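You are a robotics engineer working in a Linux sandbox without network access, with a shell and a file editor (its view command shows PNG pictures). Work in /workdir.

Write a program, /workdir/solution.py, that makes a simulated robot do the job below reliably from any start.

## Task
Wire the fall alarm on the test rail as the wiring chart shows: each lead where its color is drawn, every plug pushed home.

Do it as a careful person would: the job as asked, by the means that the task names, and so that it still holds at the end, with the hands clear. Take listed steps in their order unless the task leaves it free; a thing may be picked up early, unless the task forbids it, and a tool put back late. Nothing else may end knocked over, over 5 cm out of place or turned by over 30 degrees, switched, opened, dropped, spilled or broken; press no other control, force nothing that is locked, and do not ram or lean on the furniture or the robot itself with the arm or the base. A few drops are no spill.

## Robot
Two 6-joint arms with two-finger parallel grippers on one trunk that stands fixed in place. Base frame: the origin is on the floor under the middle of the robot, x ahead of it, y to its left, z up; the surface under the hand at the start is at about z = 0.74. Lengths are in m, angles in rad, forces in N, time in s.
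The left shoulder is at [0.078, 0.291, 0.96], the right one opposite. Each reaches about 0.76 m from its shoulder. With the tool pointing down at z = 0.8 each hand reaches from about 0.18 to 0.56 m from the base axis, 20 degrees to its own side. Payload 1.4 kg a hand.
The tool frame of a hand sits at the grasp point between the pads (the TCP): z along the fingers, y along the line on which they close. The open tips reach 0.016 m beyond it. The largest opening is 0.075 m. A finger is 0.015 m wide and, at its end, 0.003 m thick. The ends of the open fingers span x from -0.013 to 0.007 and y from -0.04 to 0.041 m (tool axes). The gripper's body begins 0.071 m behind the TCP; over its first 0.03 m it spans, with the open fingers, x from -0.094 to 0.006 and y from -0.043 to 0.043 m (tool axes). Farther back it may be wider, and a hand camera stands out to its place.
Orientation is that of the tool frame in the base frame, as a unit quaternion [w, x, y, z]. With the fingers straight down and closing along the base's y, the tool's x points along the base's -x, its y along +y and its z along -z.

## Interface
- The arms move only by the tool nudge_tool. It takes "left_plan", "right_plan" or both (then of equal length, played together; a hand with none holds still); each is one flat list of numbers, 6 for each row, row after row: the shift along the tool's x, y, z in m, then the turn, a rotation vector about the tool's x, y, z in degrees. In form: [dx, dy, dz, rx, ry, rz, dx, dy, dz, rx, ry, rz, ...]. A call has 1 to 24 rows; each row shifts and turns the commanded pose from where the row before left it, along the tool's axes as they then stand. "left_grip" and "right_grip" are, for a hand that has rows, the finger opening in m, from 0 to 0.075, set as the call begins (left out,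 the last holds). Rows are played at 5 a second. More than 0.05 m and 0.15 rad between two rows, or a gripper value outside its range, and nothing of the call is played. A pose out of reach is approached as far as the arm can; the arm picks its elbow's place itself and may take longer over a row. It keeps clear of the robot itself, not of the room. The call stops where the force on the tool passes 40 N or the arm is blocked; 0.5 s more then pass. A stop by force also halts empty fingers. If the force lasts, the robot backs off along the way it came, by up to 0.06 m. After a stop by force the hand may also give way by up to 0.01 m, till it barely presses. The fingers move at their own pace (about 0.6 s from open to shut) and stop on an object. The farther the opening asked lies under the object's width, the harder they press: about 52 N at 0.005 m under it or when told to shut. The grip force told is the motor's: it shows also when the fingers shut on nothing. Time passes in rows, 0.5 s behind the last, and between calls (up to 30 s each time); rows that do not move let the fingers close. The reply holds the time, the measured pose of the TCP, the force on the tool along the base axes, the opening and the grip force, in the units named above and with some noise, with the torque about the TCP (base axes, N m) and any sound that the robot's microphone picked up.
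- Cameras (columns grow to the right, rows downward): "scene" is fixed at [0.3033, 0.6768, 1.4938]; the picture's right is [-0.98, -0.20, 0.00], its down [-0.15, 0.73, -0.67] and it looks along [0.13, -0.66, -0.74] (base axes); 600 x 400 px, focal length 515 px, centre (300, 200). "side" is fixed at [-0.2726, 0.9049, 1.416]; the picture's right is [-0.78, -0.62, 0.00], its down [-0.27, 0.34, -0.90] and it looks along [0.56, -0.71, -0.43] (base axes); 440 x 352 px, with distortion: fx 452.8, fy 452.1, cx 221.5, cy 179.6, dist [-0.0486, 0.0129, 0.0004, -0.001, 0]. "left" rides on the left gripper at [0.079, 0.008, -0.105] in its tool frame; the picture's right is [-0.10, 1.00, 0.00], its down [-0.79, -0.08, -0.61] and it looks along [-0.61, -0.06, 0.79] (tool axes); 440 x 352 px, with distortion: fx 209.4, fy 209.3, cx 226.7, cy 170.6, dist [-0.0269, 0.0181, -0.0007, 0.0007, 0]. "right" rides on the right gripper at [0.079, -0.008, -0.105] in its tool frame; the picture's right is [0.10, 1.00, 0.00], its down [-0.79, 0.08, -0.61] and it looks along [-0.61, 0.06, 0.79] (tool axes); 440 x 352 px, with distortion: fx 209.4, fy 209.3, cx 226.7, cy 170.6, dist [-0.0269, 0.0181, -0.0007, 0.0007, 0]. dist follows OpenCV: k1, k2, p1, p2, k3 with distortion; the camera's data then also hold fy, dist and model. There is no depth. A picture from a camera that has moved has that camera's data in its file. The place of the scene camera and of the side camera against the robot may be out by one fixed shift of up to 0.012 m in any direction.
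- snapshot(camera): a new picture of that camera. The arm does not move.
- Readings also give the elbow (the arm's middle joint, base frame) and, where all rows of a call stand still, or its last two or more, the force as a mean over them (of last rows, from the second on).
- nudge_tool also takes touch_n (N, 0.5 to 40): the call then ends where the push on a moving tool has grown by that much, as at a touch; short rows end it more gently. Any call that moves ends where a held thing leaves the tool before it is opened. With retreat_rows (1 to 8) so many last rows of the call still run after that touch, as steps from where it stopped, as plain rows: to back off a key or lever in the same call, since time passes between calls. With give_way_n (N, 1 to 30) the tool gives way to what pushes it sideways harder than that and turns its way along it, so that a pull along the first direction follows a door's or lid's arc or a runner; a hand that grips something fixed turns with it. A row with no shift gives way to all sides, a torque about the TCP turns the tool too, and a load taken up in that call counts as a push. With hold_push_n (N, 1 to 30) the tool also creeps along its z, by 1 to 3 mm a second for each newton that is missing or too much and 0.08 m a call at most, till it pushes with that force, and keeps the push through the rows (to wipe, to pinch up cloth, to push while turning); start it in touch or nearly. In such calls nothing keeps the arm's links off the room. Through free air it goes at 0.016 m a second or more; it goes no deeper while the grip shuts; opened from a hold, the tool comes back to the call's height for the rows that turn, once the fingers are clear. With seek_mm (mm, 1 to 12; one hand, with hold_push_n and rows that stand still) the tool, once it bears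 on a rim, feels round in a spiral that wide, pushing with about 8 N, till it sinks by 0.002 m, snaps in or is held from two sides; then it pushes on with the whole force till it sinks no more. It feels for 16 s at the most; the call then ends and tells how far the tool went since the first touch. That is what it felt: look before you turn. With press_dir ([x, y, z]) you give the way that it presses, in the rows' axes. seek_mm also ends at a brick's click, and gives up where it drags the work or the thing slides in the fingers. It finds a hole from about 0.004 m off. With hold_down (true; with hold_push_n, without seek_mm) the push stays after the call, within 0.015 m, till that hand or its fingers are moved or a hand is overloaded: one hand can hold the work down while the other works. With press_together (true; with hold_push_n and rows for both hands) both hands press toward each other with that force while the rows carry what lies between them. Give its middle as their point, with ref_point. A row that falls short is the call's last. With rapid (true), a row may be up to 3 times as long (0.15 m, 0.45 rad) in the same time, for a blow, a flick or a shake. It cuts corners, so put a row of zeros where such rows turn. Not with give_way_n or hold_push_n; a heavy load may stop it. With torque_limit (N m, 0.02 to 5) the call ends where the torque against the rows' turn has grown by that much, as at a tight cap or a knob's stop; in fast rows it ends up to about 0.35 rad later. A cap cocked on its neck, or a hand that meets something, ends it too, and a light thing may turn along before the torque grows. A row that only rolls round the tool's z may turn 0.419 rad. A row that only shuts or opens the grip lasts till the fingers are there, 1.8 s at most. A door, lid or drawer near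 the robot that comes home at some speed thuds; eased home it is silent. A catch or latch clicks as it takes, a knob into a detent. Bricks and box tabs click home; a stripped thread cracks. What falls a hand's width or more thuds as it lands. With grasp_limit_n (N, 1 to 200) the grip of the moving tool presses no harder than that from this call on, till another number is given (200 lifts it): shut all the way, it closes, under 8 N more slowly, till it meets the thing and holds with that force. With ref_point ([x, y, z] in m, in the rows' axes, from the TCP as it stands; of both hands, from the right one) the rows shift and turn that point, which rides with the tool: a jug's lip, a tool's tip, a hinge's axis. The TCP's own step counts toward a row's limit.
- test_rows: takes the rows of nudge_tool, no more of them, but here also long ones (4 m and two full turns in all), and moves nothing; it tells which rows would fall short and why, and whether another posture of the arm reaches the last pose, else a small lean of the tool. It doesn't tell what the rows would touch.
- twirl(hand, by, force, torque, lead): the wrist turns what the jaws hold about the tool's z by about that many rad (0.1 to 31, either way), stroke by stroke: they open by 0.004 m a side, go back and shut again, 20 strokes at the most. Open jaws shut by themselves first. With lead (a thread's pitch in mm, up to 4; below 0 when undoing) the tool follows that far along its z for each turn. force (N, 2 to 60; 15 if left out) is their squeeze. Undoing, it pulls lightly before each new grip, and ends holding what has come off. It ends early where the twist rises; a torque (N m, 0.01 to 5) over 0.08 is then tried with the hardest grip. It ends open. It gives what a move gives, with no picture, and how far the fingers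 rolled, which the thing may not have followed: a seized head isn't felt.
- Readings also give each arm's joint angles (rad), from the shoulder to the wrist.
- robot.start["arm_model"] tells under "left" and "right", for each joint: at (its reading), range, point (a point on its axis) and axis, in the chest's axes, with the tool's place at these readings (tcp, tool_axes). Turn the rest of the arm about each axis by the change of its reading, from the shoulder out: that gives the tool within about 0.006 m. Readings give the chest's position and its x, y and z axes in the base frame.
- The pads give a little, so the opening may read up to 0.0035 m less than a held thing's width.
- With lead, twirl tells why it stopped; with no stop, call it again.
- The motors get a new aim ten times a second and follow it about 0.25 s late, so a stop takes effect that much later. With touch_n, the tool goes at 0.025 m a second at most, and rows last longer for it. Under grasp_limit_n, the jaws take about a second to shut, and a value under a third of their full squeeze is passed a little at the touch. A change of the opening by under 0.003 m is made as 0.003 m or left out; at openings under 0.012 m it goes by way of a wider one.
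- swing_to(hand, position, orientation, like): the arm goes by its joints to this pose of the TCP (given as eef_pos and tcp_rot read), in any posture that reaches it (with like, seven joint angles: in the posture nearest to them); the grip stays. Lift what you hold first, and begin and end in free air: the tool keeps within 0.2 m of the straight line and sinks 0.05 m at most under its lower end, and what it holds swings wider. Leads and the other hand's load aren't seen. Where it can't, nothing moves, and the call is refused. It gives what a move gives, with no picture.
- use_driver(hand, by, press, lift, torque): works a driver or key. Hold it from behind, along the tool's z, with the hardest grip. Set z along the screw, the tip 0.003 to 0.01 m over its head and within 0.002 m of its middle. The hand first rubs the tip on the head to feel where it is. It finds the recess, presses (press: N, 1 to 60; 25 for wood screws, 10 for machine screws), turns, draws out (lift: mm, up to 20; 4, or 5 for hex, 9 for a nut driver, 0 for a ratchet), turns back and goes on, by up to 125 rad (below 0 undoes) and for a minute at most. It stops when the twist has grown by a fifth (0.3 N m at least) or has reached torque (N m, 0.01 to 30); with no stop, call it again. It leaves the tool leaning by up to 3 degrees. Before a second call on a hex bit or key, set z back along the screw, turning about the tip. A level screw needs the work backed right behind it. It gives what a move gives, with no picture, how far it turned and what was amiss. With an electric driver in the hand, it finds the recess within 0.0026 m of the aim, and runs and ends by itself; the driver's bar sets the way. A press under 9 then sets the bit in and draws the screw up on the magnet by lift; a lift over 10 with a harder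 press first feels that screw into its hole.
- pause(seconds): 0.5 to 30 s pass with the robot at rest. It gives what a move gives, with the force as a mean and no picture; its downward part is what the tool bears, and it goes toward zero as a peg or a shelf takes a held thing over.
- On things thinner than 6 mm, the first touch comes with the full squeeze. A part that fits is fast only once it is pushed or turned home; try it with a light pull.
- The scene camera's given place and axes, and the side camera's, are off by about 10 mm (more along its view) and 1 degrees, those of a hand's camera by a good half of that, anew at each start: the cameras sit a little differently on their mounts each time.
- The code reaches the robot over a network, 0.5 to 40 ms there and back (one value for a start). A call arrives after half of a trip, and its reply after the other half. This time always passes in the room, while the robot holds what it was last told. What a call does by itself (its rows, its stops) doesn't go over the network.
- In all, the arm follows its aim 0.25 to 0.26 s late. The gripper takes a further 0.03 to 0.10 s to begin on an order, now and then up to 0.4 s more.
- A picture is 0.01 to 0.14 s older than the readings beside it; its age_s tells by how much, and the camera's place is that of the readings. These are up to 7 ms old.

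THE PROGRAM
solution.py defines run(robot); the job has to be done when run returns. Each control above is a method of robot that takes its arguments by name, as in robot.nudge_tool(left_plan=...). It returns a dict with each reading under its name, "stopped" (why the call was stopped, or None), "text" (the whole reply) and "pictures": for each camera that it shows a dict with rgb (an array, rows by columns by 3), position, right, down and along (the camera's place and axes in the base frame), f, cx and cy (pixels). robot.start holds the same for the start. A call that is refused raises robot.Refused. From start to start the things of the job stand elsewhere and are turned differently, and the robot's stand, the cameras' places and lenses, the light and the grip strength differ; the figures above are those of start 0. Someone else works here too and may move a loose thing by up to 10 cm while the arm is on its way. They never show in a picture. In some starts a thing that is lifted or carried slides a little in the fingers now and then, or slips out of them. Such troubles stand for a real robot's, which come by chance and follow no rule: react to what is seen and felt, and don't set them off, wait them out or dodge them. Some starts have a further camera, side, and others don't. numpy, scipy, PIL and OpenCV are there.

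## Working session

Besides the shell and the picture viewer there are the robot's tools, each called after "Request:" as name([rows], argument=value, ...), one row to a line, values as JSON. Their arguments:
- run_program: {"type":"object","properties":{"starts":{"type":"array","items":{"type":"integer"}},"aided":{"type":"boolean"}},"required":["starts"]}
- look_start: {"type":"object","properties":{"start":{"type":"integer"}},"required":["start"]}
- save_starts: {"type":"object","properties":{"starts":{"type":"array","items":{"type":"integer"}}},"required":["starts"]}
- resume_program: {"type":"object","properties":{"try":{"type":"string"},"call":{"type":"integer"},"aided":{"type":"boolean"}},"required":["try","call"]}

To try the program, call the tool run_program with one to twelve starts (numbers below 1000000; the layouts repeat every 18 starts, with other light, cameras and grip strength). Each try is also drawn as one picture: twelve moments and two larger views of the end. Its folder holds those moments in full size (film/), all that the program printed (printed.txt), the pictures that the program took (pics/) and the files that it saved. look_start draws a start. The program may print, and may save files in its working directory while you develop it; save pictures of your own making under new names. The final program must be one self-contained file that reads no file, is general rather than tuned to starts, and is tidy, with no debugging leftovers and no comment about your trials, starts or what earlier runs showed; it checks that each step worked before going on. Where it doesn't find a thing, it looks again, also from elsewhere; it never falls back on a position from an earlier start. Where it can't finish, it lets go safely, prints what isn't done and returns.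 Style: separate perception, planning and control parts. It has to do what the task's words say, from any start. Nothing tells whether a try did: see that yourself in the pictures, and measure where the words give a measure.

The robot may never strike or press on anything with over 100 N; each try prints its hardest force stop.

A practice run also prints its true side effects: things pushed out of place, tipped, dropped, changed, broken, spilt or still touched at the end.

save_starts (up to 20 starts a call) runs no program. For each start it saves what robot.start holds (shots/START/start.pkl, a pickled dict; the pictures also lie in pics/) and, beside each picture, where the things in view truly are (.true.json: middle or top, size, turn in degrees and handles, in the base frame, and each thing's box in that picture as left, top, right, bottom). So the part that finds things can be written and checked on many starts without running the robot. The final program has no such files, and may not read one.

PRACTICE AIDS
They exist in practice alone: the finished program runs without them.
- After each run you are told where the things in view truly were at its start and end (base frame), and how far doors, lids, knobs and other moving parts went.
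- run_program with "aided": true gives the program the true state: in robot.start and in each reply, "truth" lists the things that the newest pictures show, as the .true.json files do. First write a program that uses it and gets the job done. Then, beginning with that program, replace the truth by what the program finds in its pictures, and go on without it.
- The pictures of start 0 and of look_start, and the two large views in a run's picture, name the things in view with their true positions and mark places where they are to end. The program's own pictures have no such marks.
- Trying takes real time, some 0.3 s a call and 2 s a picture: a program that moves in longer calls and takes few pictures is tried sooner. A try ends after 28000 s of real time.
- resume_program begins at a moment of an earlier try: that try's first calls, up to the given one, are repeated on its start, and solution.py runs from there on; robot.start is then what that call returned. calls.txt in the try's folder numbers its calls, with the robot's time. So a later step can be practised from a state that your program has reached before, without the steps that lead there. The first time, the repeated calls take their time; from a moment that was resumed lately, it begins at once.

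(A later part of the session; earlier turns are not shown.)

Request:
run_program(starts=[91,92,75,94,95,96,97,98,84,104,123,124])

```text
start 91: the program ran to its end; ended at 782 s after 422 calls; force stops 0; side effects: none; picture: runs/028_start91/film.png
truly, at the start (base frame, m): blue lead middle [0.38, 0.123, 0.743]; blue plug middle [0.409, -0.007, 0.747], turned -178.0 degrees; blue plug middle [0.359, -0.009, 0.747], turned -178.0 degrees; green lead middle [0.487, 0.255, 0.743]; green plug middle [0.506, 0.123, 0.747], turned 177.0 degrees; green plug middle [0.456, 0.125, 0.747], turned 177.0 degrees; yellow lead middle [0.298, -0.211, 0.743]; yellow plug middle [0.356, -0.092, 0.747], turned -37.0 degrees; yellow plug middle [0.396, -0.122, 0.747], turned -37.0 degrees; red lead middle [0.493, -0.009, 0.743]; red plug middle [0.509, -0.141, 0.747], turned 176.0 degrees; red plug middle [0.459, -0.138, 0.747], turned 176.0 degrees; black lead middle [0.475, -0.34, 0.743]; black plug middle [0.444, -0.221, 0.747], turned 3.0 degrees; black plug middle [0.494, -0.218, 0.747], turned 3.0 degrees
truly, at the end (base frame, m): blue lead middle [0.419, 0.237, 0.758]; blue plug middle [0.53, 0.34, 0.78], turned -90.0 degrees; blue plug middle [0.53, 0.131, 0.78], turned -90.0 degrees; green lead middle [0.407, 0.171, 0.76]; green plug middle [0.53, 0.245, 0.78], turned -90.0 degrees; green plug middle [0.53, 0.085, 0.78], turned -90.0 degrees; yellow lead middle [0.417, -0.064, 0.759]; yellow plug middle [0.53, 0.039, 0.78], turned -90.0 degrees; yellow plug middle [0.53, -0.089, 0.78], turned -90.0 degrees; red lead middle [0.41, -0.206, 0.758]; red plug middle [0.53, -0.135, 0.78], turned -90.0 degrees; red plug middle [0.53, -0.305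, 0.78], turned -90.0 degrees; black lead middle [0.419, -0.305, 0.759]; black plug middle [0.519, -0.181, 0.779], turned -89.0 degrees; black plug middle [0.52, -0.43, 0.78], turned -91.0 degrees
failures [('no longer where it was', 'blue'), ('no longer where it was', 'yellow'), ('no longer where it was', 'yellow')] {} t=782

start 92: the program ran to its end; ended at 900 s after 466 calls; force stops 0; side effects: none; picture: runs/028_start92/film.png
truly, at the start (base frame, m): blue lead middle [0.312, 0.247, 0.743]; blue plug middle [0.309, 0.114, 0.747], turned 168.0 degrees; blue plug middle [0.26, 0.124, 0.747], turned 168.0 degrees; green lead middle [0.462, 0.363, 0.743]; green plug middle [0.465, 0.226, 0.747], turned 156.0 degrees; green plug middle [0.42, 0.246, 0.747], turned 156.0 degrees; yellow lead middle [0.296, -0.192, 0.743]; yellow plug middle [0.256, -0.065, 0.747], turned 7.0 degrees; yellow plug middle [0.305, -0.059, 0.747], turned 7.0 degrees; red lead middle [0.439, 0.079, 0.743]; red plug middle [0.438, -0.054, 0.747], turned 169.0 degrees; red plug middle [0.389, -0.045, 0.747], turned 169.0 degrees; black lead middle [0.378, -0.325, 0.743]; black plug middle [0.342, -0.207, 0.747], turned 5.0 degrees; black plug middle [0.392, -0.203, 0.747], turned 5.0 degrees
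truly, at the end (base frame, m): blue lead middle [0.362, 0.284, 0.76]; blue plug middle [0.48, 0.39, 0.78], turned -90.0 degrees; blue plug middle [0.48, 0.181, 0.78], turned -90.0 degrees; green lead middle [0.388, 0.274, 0.781]; green plug middle [0.48, 0.295, 0.78], turned -90.0 degrees; green plug middle [0.48, 0.135, 0.78], turned -90.0 degrees; yellow lead middle [0.367, 0.023, 0.762]; yellow plug middle [0.48, -0.039, 0.78], turned -90.0 degrees; yellow plug middle [0.48, 0.089, 0.78], turned -90.0 degrees; red lead middle [0.381, -0.166, 0.763]; red plug middle [0.48, -0.255, 0.78], turned -90.0 degrees; red plug middle [0.48, -0.085, 0.78], turned -90.0 degrees; black lead middle [0.37, -0.249, 0.759]; black plug middle [0.47, -0.131, 0.78], turned -90.0 degrees; black plug middle [0.47, -0.38, 0.78], turned -90.0 degrees
failures [('aken by the other hand', 'red'), ('no longer where it was', 'red'), ('s have missed the plug', 'green'), (' drawn out by its lead', 'blue')] {3: 1, 1: 1} t=900

start 75: the program ran to its end; ended at 730 s after 389 calls; force stops 0; side effects: none; picture: runs/028_start75/film.png
truly, at the start (base frame, m): blue lead middle [0.317, 0.212, 0.743]; blue plug middle [0.348, 0.082, 0.747], turned -177.0 degrees; blue plug middle [0.298, 0.08, 0.747], turned -177.0 degrees; green lead middle [0.493, 0.254, 0.743]; green plug middle [0.503, 0.121, 0.747], turned 173.0 degrees; green plug middle [0.453, 0.127, 0.747], turned 173.0 degrees; yellow lead middle [0.318, -0.223, 0.743]; yellow plug middle [0.342, -0.092, 0.747], turned -21.0 degrees; yellow plug middle [0.389, -0.11, 0.747], turned -21.0 degrees; red lead middle [0.466, -0.015, 0.743]; red plug middle [0.484, -0.147, 0.747], turned 177.0 degrees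; red plug middle [0.434, -0.145, 0.747], turned 177.0 degrees; black lead middle [0.422, -0.372, 0.743]; black plug middle [0.388, -0.253, 0.747], turned 4.0 degrees; black plug middle [0.438, -0.25, 0.747], turned 4.0 degrees
truly, at the end (base frame, m): blue lead middle [0.412, 0.236, 0.761]; blue plug middle [0.53, 0.34, 0.78], turned -90.0 degrees; blue plug middle [0.53, 0.131, 0.78], turned -90.0 degrees; green lead middle [0.407, 0.171, 0.759]; green plug middle [0.53, 0.245, 0.78], turned -90.0 degrees; green plug middle [0.53, 0.085, 0.78], turned -90.0 degrees; yellow lead middle [0.415, -0.06, 0.761]; yellow plug middle [0.53, 0.039, 0.78], turned -90.0 degrees; yellow plug middle [0.53, -0.089, 0.78], turned -90.0 degrees; red lead middle [0.409, -0.203, 0.76]; red plug middle [0.53, -0.135, 0.78], turned -90.0 degrees; red plug middle [0.53, -0.305, 0.78], turned -90.0 degrees; black lead middle [0.42, -0.304, 0.758]; black plug middle [0.519, -0.181, 0.781], turned -90.0 degrees; black plug middle [0.52, -0.43, 0.78], turned -91.0 degrees
failures [('no longer where it was', 'yellow'), ('no longer where it was', 'yellow')] {} t=730

start 94: the program ran to its end; ended at 1086 s after 582 calls; force stops 2, the hardest at 82 N; side effects: none; picture: runs/028_start94/film.png
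truly, at the start (base frame, m): blue lead middle [0.426, 0.179, 0.744]; blue plug middle [0.468, 0.05, 0.747], turned 168.0 degrees; blue plug middle [0.419, 0.06, 0.747], turned 168.0 degrees; green lead middle [0.425, 0.336, 0.743]; green plug middle [0.494, 0.222, 0.747], turned -160.0 degrees; green plug middle [0.447, 0.205, 0.747], turned -160.0 degrees; yellow lead middle [0.404, -0.227, 0.743]; yellow plug middle [0.357, -0.101, 0.747], turned 9.0 degrees; yellow plug middle [0.406, -0.095, 0.747], turned 10.0 degrees; red lead middle [0.481, 0.05, 0.743]; red plug middle [0.509, -0.083, 0.747], turned 174.0 degrees; red plug middle [0.459, -0.077, 0.747], turned 174.0 degrees; black lead middle [0.401, -0.285, 0.745]; black plug middle [0.455, -0.171, 0.747], turned -40.0 degrees; black plug middle [0.497, -0.209, 0.747], turned -36.0 degrees
truly, at the end (base frame, m): blue lead middle [0.411, 0.28, 0.762]; blue plug middle [0.53, 0.39, 0.78], turned -90.0 degrees; blue plug middle [0.53, 0.181, 0.78], turned -90.0 degrees; green lead middle [0.444, 0.274, 0.766]; green plug middle [0.53, 0.295, 0.78], turned -90.0 degrees; green plug middle [0.53, 0.135, 0.78], turned -90.0 degrees; yellow lead middle [0.405, 0.017, 0.758]; yellow plug middle [0.53, 0.089, 0.78], turned -90.0 degrees; yellow plug middle [0.53, -0.039, 0.78], turned -90.0 degrees; red lead middle [0.485, -0.219, 0.78]; red plug middle [0.53, -0.085, 0.78], turned -90.0 degrees; red plug middle [0.53, -0.255, 0.78], turned 32.0 degrees; black lead middle [0.418, -0.256, 0.761]; black plug middle [0.519, -0.132, 0.78], turned -89.0 degrees; black plug middle [0.519, -0.38, 0.78], turned -91.0 degrees
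failures [('aken by the other hand', 'red'), ('in the way of the plug', 'red'), ('es not find its socket', 'red'), ('no longer where it was', 'yellow')] {} t=1086

start 95: the program ran to its end; ended at 702 s after 374 calls; force stops 0; side effects: none; picture: runs/028_start95/film.png
truly, at the start (base frame, m): blue lead middle [0.344, 0.25, 0.743]; blue plug middle [0.37, 0.118, 0.747], turned 176.0 degrees; blue plug middle [0.32, 0.121, 0.747], turned 176.0 degrees; green lead middle [0.427, 0.417, 0.743]; green plug middle [0.439, 0.284, 0.747], turned 174.0 degrees; green plug middle [0.389, 0.289, 0.747], turned 174.0 degrees; yellow lead middle [0.258, -0.114, 0.743]; yellow plug middle [0.267, 0.019, 0.747], turned -15.0 degrees; yellow plug middle [0.316, 0.006, 0.747], turned -15.0 degrees; red lead middle [0.424, 0.205, 0.743]; red plug middle [0.459, 0.081, 0.747], turned -177.0 degrees; red plug middle [0.409, 0.078, 0.747], turned -177.0 degrees; black lead middle [0.432, -0.298, 0.743]; black plug middle [0.389, -0.183, 0.747], turned 8.0 degrees; black plug middle [0.438, -0.175, 0.747], turned 8.0 degrees; wiring chart middle [0.7, 0.168, 0.873], turned -98.0 degrees
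truly, at the end (base frame, m): blue lead middle [0.37, 0.331, 0.76]; blue plug middle [0.48, 0.44, 0.78], turned -90.0 degrees; blue plug middle [0.48, 0.231, 0.78], turned -90.0 degrees; green lead middle [0.356, 0.275, 0.761]; green plug middle [0.48, 0.345, 0.78], turned -90.0 degrees; green plug middle [0.48, 0.185, 0.78], turned -90.0 degrees; yellow lead middle [0.354, 0.073, 0.76]; yellow plug middle [0.48, 0.139, 0.78], turned -90.0 degrees; yellow plug middle [0.48, 0.011, 0.78], turned -90.0 degrees; red lead middle [0.359, -0.119, 0.759]; red plug middle [0.48, -0.035, 0.78], turned -90.0 degrees; red plug middle [0.48, -0.205, 0.78], turned -90.0 degrees; black lead middle [0.369, -0.204, 0.762]; black plug middle [0.47, -0.081, 0.78], turned -90.0 degrees; black plug middle [0.469, -0.329, 0.78], turned -91.0 degrees
failures [('no longer where it was', 'black'), ('aken by the other hand', 'red'), ('no longer where it was', 'red')] {} t=702

start 96: the program ran to its end; ended at 792 s after 436 calls; force stops 0; side effects: none; picture: runs/028_start96/film.png
truly, at the start (base frame, m): blue lead middle [0.349, 0.142, 0.743]; blue plug middle [0.338, 0.007, 0.747], turned 150.0 degrees; blue plug middle [0.295, 0.032, 0.747], turned 150.0 degrees; green lead middle [0.397, 0.259, 0.743]; green plug middle [0.45, 0.137, 0.747], turned -167.0 degrees; green plug middle [0.401, 0.126, 0.747], turned -167.0 degrees; yellow lead middle [0.261, -0.3, 0.743]; yellow plug middle [0.304, -0.174, 0.747], turned -30.0 degrees; yellow plug middle [0.348, -0.199, 0.747], turned -30.0 degrees; red lead middle [0.422, -0.064, 0.743]; red plug middle [0.445, -0.195, 0.747], turned 180.0 degrees; red plug middle [0.395, -0.195, 0.747], turned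 180.0 degrees; black lead middle [0.457, -0.425, 0.743]; black plug middle [0.422, -0.315, 0.747], turned 19.0 degrees; black plug middle [0.469, -0.299, 0.747], turned 19.0 degrees
truly, at the end (base frame, m): blue lead middle [0.364, 0.172, 0.761]; blue plug middle [0.48, 0.29, 0.78], turned -90.0 degrees; blue plug middle [0.48, 0.081, 0.78], turned -90.0 degrees; green lead middle [0.361, 0.128, 0.76]; green plug middle [0.48, 0.195, 0.78], turned -90.0 degrees; green plug middle [0.48, 0.035, 0.78], turned -90.0 degrees; yellow lead middle [0.366, -0.112, 0.761]; yellow plug middle [0.48, -0.011, 0.78], turned -90.0 degrees; yellow plug middle [0.48, -0.139, 0.78], turned -90.0 degrees; red lead middle [0.359, -0.255, 0.761]; red plug middle [0.48, -0.185, 0.78], turned -90.0 degrees; red plug middle [0.48, -0.355, 0.78], turned -90.0 degrees; black lead middle [0.389, -0.356, 0.764]; black plug middle [0.47, -0.48, 0.78], turned -91.0 degrees; black plug middle [0.469, -0.231, 0.78], turned -89.0 degrees
failures [('s have missed the plug', 'black'), ('s have missed the plug', 'red'), ('no longer where it was', 'yellow')] {} t=792

start 97: the program ran to its end; ended at 665 s after 353 calls; force stops 0; side effects: none; picture: runs/028_start97/film.png
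truly, at the start (base frame, m): blue lead middle [0.266, 0.171, 0.743]; blue plug middle [0.338, 0.058, 0.747], turned -158.0 degrees; blue plug middle [0.291, 0.04, 0.747], turned -158.0 degrees; green lead middle [0.425, 0.264, 0.743]; green plug middle [0.437, 0.131, 0.747], turned 174.0 degrees; green plug middle [0.387, 0.136, 0.747], turned 174.0 degrees; yellow lead middle [0.32, -0.24, 0.743]; yellow plug middle [0.289, -0.11, 0.747], turned 2.0 degrees; yellow plug middle [0.339, -0.108, 0.747], turned 2.0 degrees; red lead middle [0.399, -0.075, 0.743]; red plug middle [0.449, -0.199, 0.747], turned -169.0 degrees; red plug middle [0.4, -0.208, 0.747], turned -169.0 degrees; black lead middle [0.446, -0.433, 0.743]; black plug middle [0.399, -0.321, 0.747], turned 14.0 degrees; black plug middle [0.447, -0.308, 0.747], turned 14.0 degrees
truly, at the end (base frame, m): blue lead middle [0.362, 0.186, 0.76]; blue plug middle [0.48, 0.29, 0.78], turned -89.0 degrees; blue plug middle [0.48, 0.081, 0.78], turned -90.0 degrees; green lead middle [0.398, 0.181, 0.767]; green plug middle [0.48, 0.195, 0.78], turned -91.0 degrees; green plug middle [0.48, 0.035, 0.78], turned -91.0 degrees; yellow lead middle [0.355, -0.078, 0.758]; yellow plug middle [0.48, -0.011, 0.78], turned -90.0 degrees; yellow plug middle [0.48, -0.139, 0.78], turned -90.0 degrees; red lead middle [0.357, -0.266, 0.76]; red plug middle [0.48, -0.185, 0.78], turned -90.0 degrees; red plug middle [0.48, -0.355, 0.78], turned -90.0 degrees; black lead middle [0.369, -0.354, 0.761]; black plug middle [0.47, -0.231, 0.78], turned -89.0 degrees; black plug middle [0.47, -0.48, 0.78], turned -91.0 degrees
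failures [('no longer where it was', 'black')] {} t=665

start 98: the program ran to its end; ended at 1307 s after 709 calls; force stops 0; side effects: none; picture: runs/028_start98/film.png
truly, at the start (base frame, m): blue lead middle [0.428, 0.249, 0.744]; blue plug middle [0.388, 0.122, 0.747], turned 153.0 degrees; blue plug middle [0.344, 0.146, 0.747], turned 152.0 degrees; green lead middle [0.483, 0.301, 0.743]; green plug middle [0.499, 0.169, 0.747], turned 176.0 degrees; green plug middle [0.458, 0.171, 0.748], turned -180.0 degrees; yellow lead middle [0.382, -0.152, 0.743]; yellow plug middle [0.343, -0.025, 0.747], turned 6.0 degrees; yellow plug middle [0.393, -0.019, 0.747], turned 6.0 degrees; red lead middle [0.484, 0.036, 0.743]; red plug middle [0.508, -0.095, 0.747], turned 180.0 degrees; red plug middle [0.458, -0.095, 0.747], turned 180.0 degrees; black lead middle [0.43, -0.315, 0.743]; black plug middle [0.457, -0.195, 0.747], turned -25.0 degrees; black plug middle [0.503, -0.216, 0.747], turned -25.0 degrees
truly, at the end (base frame, m): blue lead middle [0.474, 0.287, 0.756]; blue plug middle [0.53, 0.39, 0.78], turned -90.0 degrees; blue plug middle [0.53, 0.181, 0.78], turned -90.0 degrees; green lead middle [0.489, 0.234, 0.758]; green plug middle [0.53, 0.295, 0.78], turned -90.0 degrees; green plug middle [0.53, 0.135, 0.78], turned -90.0 degrees; yellow lead middle [0.405, 0.026, 0.756]; yellow plug middle [0.53, 0.089, 0.78], turned -90.0 degrees; yellow plug middle [0.53, -0.039, 0.78], turned -90.0 degrees; red lead middle [0.407, -0.168, 0.759]; red plug middle [0.53, -0.085, 0.78], turned -90.0 degrees; red plug middle [0.53, -0.255, 0.78], turned -90.0 degrees; black lead middle [0.426, -0.243, 0.76]; black plug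 middle [0.52, -0.131, 0.78], turned -90.0 degrees; black plug middle [0.52, -0.38, 0.78], turned -91.0 degrees
failures [('y right in the fingers', 'green'), ('he fingers are held up', 'blue'), (' drawn out by its lead', 'blue'), (' taken in another grip', 'blue'), (' taken in another grip', 'blue'), (' taken in another grip', 'blue'), (' taken in another grip', 'blue'), (' taken in another grip', 'blue'), (' taken in another grip', 'blue')] {9: 3, 7: 1} t=1307

start 84: the program ran to its end; ended at 892 s after 466 calls; force stops 0; side effects: none; picture: runs/028_start84/film.png
truly, at the start (base frame, m): blue lead middle [0.246, 0.311, 0.743]; blue plug middle [0.302, 0.19, 0.747], turned -166.0 degrees; blue plug middle [0.253, 0.178, 0.747], turned -166.0 degrees; green lead middle [0.455, 0.451, 0.743]; green plug middle [0.45, 0.315, 0.747], turned 158.0 degrees; green plug middle [0.403, 0.334, 0.747], turned 158.0 degrees; yellow lead middle [0.376, -0.021, 0.743]; yellow plug middle [0.366, 0.113, 0.747], turned -10.0 degrees; yellow plug middle [0.415, 0.104, 0.747], turned -10.0 degrees; red lead middle [0.418, 0.125, 0.743]; red plug middle [0.44, -0.007, 0.747], turned 179.0 degrees; red plug middle [0.39, -0.006, 0.747], turned 179.0 degrees; black lead middle [0.456, -0.214, 0.743]; black plug middle [0.412, -0.111, 0.747], turned 29.0 degrees; black plug middle [0.455, -0.087, 0.747], turned 29.0 degrees; wiring chart middle [0.694, 0.192, 0.873], turned -88.0 degrees
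truly, at the end (base frame, m): blue lead middle [0.426, 0.394, 0.766]; blue plug middle [0.48, 0.49, 0.78], turned -90.0 degrees; blue plug middle [0.48, 0.281, 0.78], turned -90.0 degrees; green lead middle [0.37, 0.318, 0.761]; green plug middle [0.48, 0.235, 0.78], turned -90.0 degrees; green plug middle [0.48, 0.395, 0.78], turned -90.0 degrees; yellow lead middle [0.357, 0.124, 0.755]; yellow plug middle [0.48, 0.189, 0.78], turned -90.0 degrees; yellow plug middle [0.48, 0.061, 0.78], turned -90.0 degrees; red lead middle [0.406, -0.033, 0.76]; red plug middle [0.48, -0.155, 0.78], turned -90.0 degrees; red plug middle [0.48, 0.015, 0.78], turned -90.0 degrees; black lead middle [0.369, -0.148, 0.76]; black plug middle [0.469, -0.031, 0.78], turned -90.0 degrees; black plug middle [0.47, -0.28, 0.78], turned -91.0 degrees
failures [('no longer where it was', 'black'), ('aken by the other hand', 'red'), ('no longer where it was', 'red'), ('no longer where it was', 'green')] {} t=892

start 104: the program ran to its end; ended at 881 s after 458 calls; force stops 0; side effects: none; picture: runs/028_start104/film.png
truly, at the start (base frame, m): blue lead middle [0.314, 0.273, 0.743]; blue plug middle [0.325, 0.14, 0.747], turned 174.0 degrees; blue plug middle [0.275, 0.145, 0.747], turned 174.0 degrees; green lead middle [0.43, 0.366, 0.743]; green plug middle [0.453, 0.235, 0.747], turned 179.0 degrees; green plug middle [0.403, 0.236, 0.747], turned 179.0 degrees; yellow lead middle [0.311, -0.117, 0.743]; yellow plug middle [0.3, 0.016, 0.747], turned -6.0 degrees; yellow plug middle [0.349, 0.011, 0.747], turned -6.0 degrees; red lead middle [0.417, 0.084, 0.743]; red plug middle [0.458, -0.043, 0.747], turned -173.0 degrees; red plug middle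 [0.408, -0.049, 0.747], turned -173.0 degrees; black lead middle [0.414, -0.295, 0.743]; black plug middle [0.406, -0.172, 0.747], turned -8.0 degrees; black plug middle [0.456, -0.179, 0.747], turned -8.0 degrees
truly, at the end (base frame, m): blue lead middle [0.361, 0.286, 0.761]; blue plug middle [0.48, 0.39, 0.78], turned -90.0 degrees; blue plug middle [0.48, 0.181, 0.78], turned -90.0 degrees; green lead middle [0.358, 0.227, 0.758]; green plug middle [0.48, 0.295, 0.78], turned -90.0 degrees; green plug middle [0.48, 0.135, 0.78], turned -90.0 degrees; yellow lead middle [0.38, -0.01, 0.757]; yellow plug middle [0.48, -0.039, 0.78], turned -90.0 degrees; yellow plug middle [0.48, 0.089, 0.78], turned -90.0 degrees; red lead middle [0.367, -0.14, 0.758]; red plug middle [0.48, -0.085, 0.78], turned -90.0 degrees; red plug middle [0.48, -0.255, 0.78], turned -90.0 degrees; black lead middle [0.37, -0.253, 0.758]; black plug middle [0.47, -0.131, 0.78], turned -89.0 degrees; black plug middle [0.47, -0.379, 0.78], turned -91.0 degrees
failures [('no longer where it was', 'black'), ('no longer where it was', 'yellow'), ('no longer where it was', 'yellow')] {} t=881

start 123: the program ran to its end; ended at 934 s after 497 calls; force stops 0; side effects: none; picture: runs/028_start123/film.png
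truly, at the start (base frame, m): blue lead middle [0.414, 0.252, 0.744]; blue plug middle [0.356, 0.131, 0.747], turned 144.0 degrees; blue plug middle [0.316, 0.161, 0.747], turned 144.0 degrees; green lead middle [0.454, 0.298, 0.743]; green plug middle [0.501, 0.172, 0.747], turned -173.0 degrees; green plug middle [0.451, 0.166, 0.748], turned -173.0 degrees; yellow lead middle [0.388, -0.167, 0.748]; yellow plug middle [0.315, -0.053, 0.747], turned 10.0 degrees; yellow plug middle [0.364, -0.044, 0.747], turned 10.0 degrees; red lead middle [0.479, 0.101, 0.743]; red plug middle [0.47, -0.023, 0.747], turned 147.0 degrees; red plug middle [0.428, 0.004, 0.747], turned 147.0 degrees; black lead middle [0.384, -0.263, 0.743]; black plug middle [0.341, -0.147, 0.747], turned 8.0 degrees; black plug middle [0.39, -0.14, 0.747], turned 8.0 degrees
truly, at the end (base frame, m): blue lead middle [0.449, 0.296, 0.777]; blue plug middle [0.53, 0.39, 0.78], turned -90.0 degrees; blue plug middle [0.53, 0.181, 0.78], turned -90.0 degrees; green lead middle [0.445, 0.257, 0.776]; green plug middle [0.53, 0.295, 0.78], turned -90.0 degrees; green plug middle [0.53, 0.135, 0.78], turned -90.0 degrees; yellow lead middle [0.411, -0.003, 0.763]; yellow plug middle [0.53, 0.089, 0.78], turned -90.0 degrees; yellow plug middle [0.53, -0.039, 0.78], turned -90.0 degrees; red lead middle [0.491, -0.191, 0.793]; red plug middle [0.53, -0.255, 0.78], turned 90.0 degrees; red plug middle [0.53, -0.085, 0.78], turned -90.0 degrees; black lead middle [0.419, -0.255, 0.76]; black plug middle [0.519, -0.131, 0.781], turned -90.0 degrees; black plug middle [0.52, -0.38, 0.78], turned -90.0 degrees
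failures [('aken by the other hand', 'red'), (' drawn out by its lead', 'red'), ('he fingers are held up', 'blue'), (' drawn out by its lead', 'blue'), ('no longer where it was', 'red'), ('no longer where it was', 'blue')] {0: 1} t=934

start 124: the program ran to its end; ended at 1324 s after 734 calls; force stops 1, the hardest at 40 N; side effects: none; picture: runs/028_start124/film.png
truly, at the start (base frame, m): blue lead middle [0.343, 0.217, 0.743]; blue plug middle [0.316, 0.087, 0.747], turned 158.0 degrees; blue plug middle [0.27, 0.106, 0.747], turned 158.0 degrees; green lead middle [0.45, 0.276, 0.743]; green plug middle [0.458, 0.142, 0.747], turned 169.0 degrees; green plug middle [0.409, 0.151, 0.747], turned 169.0 degrees; yellow lead middle [0.344, -0.213, 0.745]; yellow plug middle [0.269, -0.105, 0.747], turned 24.0 degrees; yellow plug middle [0.314, -0.084, 0.747], turned 24.0 degrees; red lead middle [0.425, 0.073, 0.743]; red plug middle [0.425, -0.052, 0.747], turned 160.0 degrees; red plug middle [0.378, -0.035, 0.747], turned 160.0 degrees; black lead middle [0.313, -0.351, 0.743]; black plug middle [0.283, -0.232, 0.747], turned 2.0 degrees; black plug middle [0.333, -0.23, 0.747], turned 2.0 degrees
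truly, at the end (base frame, m): blue lead middle [0.407, 0.249, 0.765]; blue plug middle [0.48, 0.34, 0.78], turned -137.0 degrees; blue plug middle [0.48, 0.131, 0.78], turned -90.0 degrees; green lead middle [0.362, 0.186, 0.757]; green plug middle [0.48, 0.245, 0.78], turned -90.0 degrees; green plug middle [0.48, 0.085, 0.78], turned -90.0 degrees; yellow lead middle [0.424, -0.095, 0.774]; yellow plug middle [0.48, 0.039, 0.78], turned -90.0 degrees; yellow plug middle [0.48, -0.089, 0.78], turned -90.0 degrees; red lead middle [0.391, -0.212, 0.765]; red plug middle [0.48, -0.305, 0.78], turned -90.0 degrees; red plug middle [0.48, -0.135, 0.78], turned -90.0 degrees; black lead middle [0.41, -0.267, 0.766]; black plug middle [0.47, -0.181, 0.78], turned -90.0 degrees; black plug middle [0.469, -0.429, 0.78], turned -92.0 degrees
failures [('es not find its socket', 'blue'), ('aken by the other hand', 'red'), ('es not find its socket', 'red'), ('no longer where it was', 'red')] {7: 1} t=1324
```

```bash
cd /workdir; ls runs | tail -15; grep -n "STOP" runs/028_start94/log.txt; wc -l src/*.py
```

```text
025_start86
026_start78
027_start68
028_start104
028_start123
028_start124
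028_start75
028_start84
028_start91
028_start92
028_start94
028_start95
028_start96
028_start97
028_start98
377:304    STOP right stopped in row 14 (right hand): the force on the tool passed its limit [ 0.2 -0.6  0.5]
539:458    STOP right stopped in row 13 (right hand): the force on the tool passed its limit [0.  0.2 2.5]
   278 src/p1_geometry.py
   541 src/p2_perception.py
   335 src/p3_chart.py
   430 src/p5_planning.py
   135 src/p6_control.py
   664 src/p7_job.py
  2383 total
```

```bash
cd /workdir; sed -n 330,400p runs/028_start94/log.txt | cut -c1-220; echo ......; sed -n 490,560p runs/028_start94/log.txt | cut -c1-220
```

```text
268    at -0.004 [-3.3 -0.4  1.1 -4.1 -0.3 -0.8] [-0.4  0.   0.9]
269    at 0.006 [ 3.5 -0.3  0.4 -0.8  0.1 -0.8] [-2.8 -0.4  3.8]
270    push 8 3 [17.6  1.7  1.9  0.2 -1.  -0.2] room 23.3
271    heard snap
271    push 20 6 [30.3  1.9  2.  -0.4 -1.4 -0.1] room 11.9
272    push 17 6 [31.1 -0.3  0.4 -1.2 -0.3 -0.1] room 9.5
273   left 6 snapped
276    look right 5 [ 0.5 -1.6  1.6  0.3  0.1  0.3]
276    seated? gap -0.5 fill 0.90 range 0.40
276    socket 6 -0.0005
276    under []
276 JOIN red 8 [-91.8 -88.3 -32. ] -57 t=525
278    look right 11 [ 0.5  0.8 -0.8  0.1  0.1 -0.3]
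278    under []
278   go
278   over 8 [-82.8 -90.7 -32. ] -1 misfit 0.14 ('right', 40, 0, 0, 0.0)
278 
280    look right 8 [-1.2 -0.5  0.5 -0.  -0.1  0.3]
280    free [ -5.5   1.5   2.5  -2.3  -1.3 -10.1] misfit 0.22 flat 0.22
280    seen [-5.2  1.5  2.3  0.   0.  -9.3] misfit 0.22
280    lying [ 0.8  0.2 -0.2  0.1  0.1 -0.8] misfit 0.28
282    look right 6 [-0.7 -0.1 -0.2 -0.  -0.1  0.1]
282    lying [ 0.8  1.3 -0.7  0.8 -0.2 -0.3] misfit 0.19
284    look right 6 [-0.3 -0.3 -0.1  0.1  0.   0.1]
284    lying [ 0.9  2.3 -0.7 -0.5 -0.2 -0.4] misfit 0.30
284    hand off [ 0.6 -1.1  1.6]
286    closed 0.0142 [-0.9  0.  16.9]
288    look right 7 [ 1.9 -0.1  0.5 -0.   0.4 -0.1]
288    held [ 0.1 -0.4  0.3 -0.2 -0.1  0.1] misfit 0.43 width 0.0140
288    tail cover 0.98 of 21
290    look right 7 [ 0.1  1.4 -0.9 -0.5 -0.1 -0. ]
290    held [ 2.8  0.2 -1.1  0.3 -0.  -0.1] misfit 0.14 width 0.0140
291    at -18 [-17.2  -3.3   3.4  -0.3  -0.5  -0.4] [-0.1  1.   0.9]
292    look right 3 [-0.8  0.2 -0.8 -0.2 -0.2 -0. ]
292    held [ 0.5  0.  -0.1 -0.2 -0.1 -0. ] misfit 0.17 width 0.0140
293    at -0.014 [-17.6  -2.8  -1.8  -0.7  -0.3  -0.4] [-0.5  0.1  1. ]
294    at -0.011 [-14.5  -1.8   0.7  -0.6  -1.1  -0.2] [-0.7  0.5  0.9]
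295    look right 4 [-0.2 -1.1  0.2  0.3 -0.   0.2]
295    held [ 0.5  0.  -0.2  0.2  0.  -0. ] misfit 0.31 width 0.0140
296    at -0.008 [-13.8  -0.8   0.3  -0.6  -1.1  -0.2] [-0.6  0.2  0.9]
297    at -0.006 [-9.8 -0.   0.2 -0.4 -2.  -0.2] [-0.5  0.2  0.9]
298    at 0.006 [ 5.2 -1.6  1.  -1.2 -0.2 -0.4] [-2.7  0.6  1.2]
299    push 8 3 [16.4 -1.1  1.9 -0.1 -0.6 -0.3] room 27.5
300    push 20 6 [25.  -1.2  1.5 -0.5 -0.1  0. ] room 19.8
301    push 20 10 [25.2 -1.2  1.1 -0.5  0.2  0. ] room 19.2
302    push 4 0 [23.9 -0.2  2.5 -0.1 -1.8 -0.1] room 22.8
303    push 12 0 [23.2 -0.1  2.6  0.  -1.9 -0.1] room 23.4
304    STOP right stopped in row 14 (right hand): the force on the tool passed its limit [ 0.2 -0.6  0.5]
304    push 20 0 [-74.2  -5.2 -48.4  -1.7  16.7   0.3] room 71.7
306    way out 0.07 40
307    STALL
307    way round 1.0 80 0.11
309    look right 0 [ 0.5 -0.2  0.5  0.3  0.2 -0.2]
311    look right 4 [ 0.4  0.2  0.8 -0.1  0.1  0.1]
313    look right 4 [-0.  -0.2 -0.5  0.2  0.2 -0. ]
315    look right 6 [-0.  -0.3 -0.6  0.  -0.2 -0.2]
317    look right 6 [-0.3  0.2 -0.7 -0.3 -0.2  0.2]
319    look right 5 [-0.2  0.6 -0.1 -0.  -0.1 -0.1]
319    held [-0.   0.2 -0.  -0.1  0.   0.1] misfit 9.00 width 0.0140
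319   REGRIP
319   lay down at [ -50.  -282.1  -32. ] 0
321    look right 6 [-0.2  0.2 -0.2  0.  -0.   0.1]
321    held [-0.  -0.   0.2 -0.2  0.   0. ] misfit 0.59 width 0.0140
326    look right 3 [ 0.1  0.2  0.5 -0.2  0.1 -0. ]
326    loose [1.  0.  0.5] 25
328    closed 0.0142 [-2.8 -0.  16.6]
328    way out 0.07 40
331    look right 0 [ 0.3 -0.9  0.4  0.5  0.1 -0.1]
331    held [-0.7 -0.2  1.4  0.3 -1.6 -0.2] misfit 0.14 width 0.0142
331    tail cover 1.00 of 119
333    look right 7 [ 0.3 -0.7  0.2 -0.   0.1  0.5]
......
413    held [ 0.2  0.   0.  -0.4 -0.9 -0.1] misfit 0.30 width 0.0140
414    at -18 [-17.7   0.2   2.   -0.1  -0.4   0. ] [-1.6 -0.1  0.8]
415    look right 4 [-0.6  0.1 -0.6 -0.  -0.2 -0.1]
415    held [ 0.6 -0.  -0.1 -0.1 -0.7 -0. ] misfit 0.27 width 0.0140
416    at -0.014 [-10.9   0.7   3.4  -0.   -1.6   0. ] [-2.1 -0.2  0.7]
417    at -0.011 [-12.    0.5   0.6  -0.1  -1.3   0. ] [-1.7  0.2  0.9]
418    look right 6 [-0.6  0.3 -0.  -0.  -0.1 -0.2]
418    held [ 0.4 -0.  -0.1  0.2  0.3  0.1] misfit 0.26 width 0.0140
419    at -0.008 [-11.    0.3   0.9   0.   -1.1   0.2] [-1.4 -0.   1.1]
420    at -0.006 [-8.3  0.5 -1.4  0.1 -1.   0.2] [-1.7  0.1  0.7]
421    at -0.005 [-5.4  1.   0.5  0.1 -1.3  0.2] [-2.1 -0.   0.9]
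422    at -0.004 [-5.3  0.8  0.6  0.1 -1.3  0.2] [-1.9  0.   0.5]
423    at 0.006 [-0.9 -0.6 -4.6 -0.2  1.4 -0.1] [-3.4 -1.   0.8]
424    push 8 3 [-0.3 -0.6 -9.5 -0.2  2.1 -0.1] room 34.2
426    way out 0.07 40
427    miss
429    look right 7 [ 1.2 -0.4  0.4  0.1  0.2  0.2]
429    held [ 0.5  0.1 -0.2  0.2  0.2 -0. ] misfit 0.24 width 0.0140
430    at -18 [-18.4  -0.1  -0.6   0.1   0.1   0.1] [-0.2 -0.2  1. ]
431    look right 3 [-0.6 -0.2 -0.7  0.1 -0.2  0.1]
431    held [ 0.5 -0.  -0.1  0.  -0.6  0.1] misfit 0.29 width 0.0140
432    at -0.014 [-14.2   0.8   1.5   0.2  -1.5   0.1] [ 0.1 -0.4  1.3]
433    at -0.011 [-14.9   1.3  -0.5  -0.1  -1.3   0.8] [-0.2 -0.2  1.2]
434    look right 6 [-0.5 -0.1  0.2  0.  -0.1 -0.1]
434    held [ 0.5  0.1 -0.2  0.2  0.4  0. ] misfit 0.20 width 0.0140
435    at -0.008 [-12.7  -0.5  -0.1   0.6  -1.2  -0.1] [-0.2  0.1  0.8]
436    at -0.006 [-12.8  -0.5  -0.2   0.6  -1.2  -0.1] [-0.5 -0.1  0.8]
437    at -0.005 [-10.2  -0.3  -0.8   0.7  -1.7  -0.2] [-0.4 -0.2  1. ]
438    at -0.004 [-10.2  -0.3  -0.7   0.7  -1.7  -0.1] [-0.6 -0.1  1. ]
439    at 0.006 [ 0.6  0.5 -2.7  0.6  0.7 -0.6] [-3.7 -1.   1. ]
440    push 8 3 [ 1.1  1.7 -9.3 -0.2  1.9  0.1] room 34.6
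442    way out 0.07 40
443    miss
445    look right 6 [ 1.3  0.6  0.2 -0.3  0.3 -0.1]
445    held [ 0.2  0.  -0.2 -0.2  0.2 -0.1] misfit 0.24 width 0.0140
446    at -18 [-18.    0.6   4.    0.1  -0.2   0.1] [-1.9  0.2  0.7]
447    look right 4 [-0.9  0.7 -0.2 -0.1 -0.2 -0.2]
447    held [ 0.4 -0.1  0.1 -0.2 -0.8  0.1] misfit 0.14 width 0.0140
448    at -0.014 [-14.6   1.3   0.1  -0.1  -1.1   0.4] [-2.3  0.1  0.6]
449    at -0.011 [-9.7  1.1  3.9 -0.  -1.7  0.3] [-2.2  0.3  0.7]
450    look right 6 [-0.3  0.3  0.1 -0.1 -0.1 -0.1]
450    held [ 0.4  0.  -0.2  0.2  0.2  0.1] misfit 0.14 width 0.0140
451    at -0.008 [-10.3  -0.5  -0.4   0.1  -1.1   0.3] [-1.7  0.5  1. ]
452    at 0.006 [ 2.1 -0.  -2.1 -0.1  0.7  0.1] [-2.6  0.2  1.3]
453    push 8 3 [18.4 -0.2  2.4  0.2 -1.7 -0.2] room 29.5
454    push 20 6 [28.1 -0.3  1.  -0.1 -0.5 -0.2] room 19.5
455    push 20 10 [29.4 -0.5 -0.1 -0.2  0.2 -0.1] room 17.3
456    push 4 0 [28.  -0.5  1.3  0.2 -1.4 -0.2] room 20.6
457    push 12 0 [22.3 -0.1  0.6  0.2 -0.3 -0.1] room 23.7
458    STOP right stopped in row 13 (right hand): the force on the tool passed its limit [0.  0.2 2.5]
458    push 20 0 [-66.4  -4.8 -46.1  -1.   16.    0.5] room 68.0
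460    way out 0.07 40
461    STALL
461    way round -1.0 80 0.11
463    look right 0 [ 0.6 -0.7  0.2  0.3  0.1  0.1]
465    look right 4 [ 0.6 -0.5  0.3  0.   0.3 -0.2]
467    look right 4 [ 0.2  0.9 -0.2 -0.3 -0.  -0.1]
469    look right 5 [-0.2  0.8 -1.1 -0.4  0.3  0.4]
471    look right 8 [-0.4 -0.8  0.8  0.2 -0.5 -0. ]
471   lay down at [ -90.  -283.3  -32. ] 0
473    look right 6 [-0.3 -0.  -0.1  0.1 -0.1 -0.1]
473    held [  1.7   0.1   1.7  -0.2 -21.7  -0.2] misfit 0.27 width 0.0140
478    look right 7 [-0.1  0.3  1.   0.2  0.2  0.1]
478 FAILURE the plug does not find its socket
478    under []
478 JOIN yellow 5 [-126.4 -131.4  -32. ] 111 t=896
480    look right 9 [ 0.  -0.3 -0.8 -0.  -0.2 -0.2]
480    under []
480   go
480   over 5 [-125.8 -131.8  -32. ] 111 misfit 0.03 ('right', 40, 0, 0, 0.0)
480 
```

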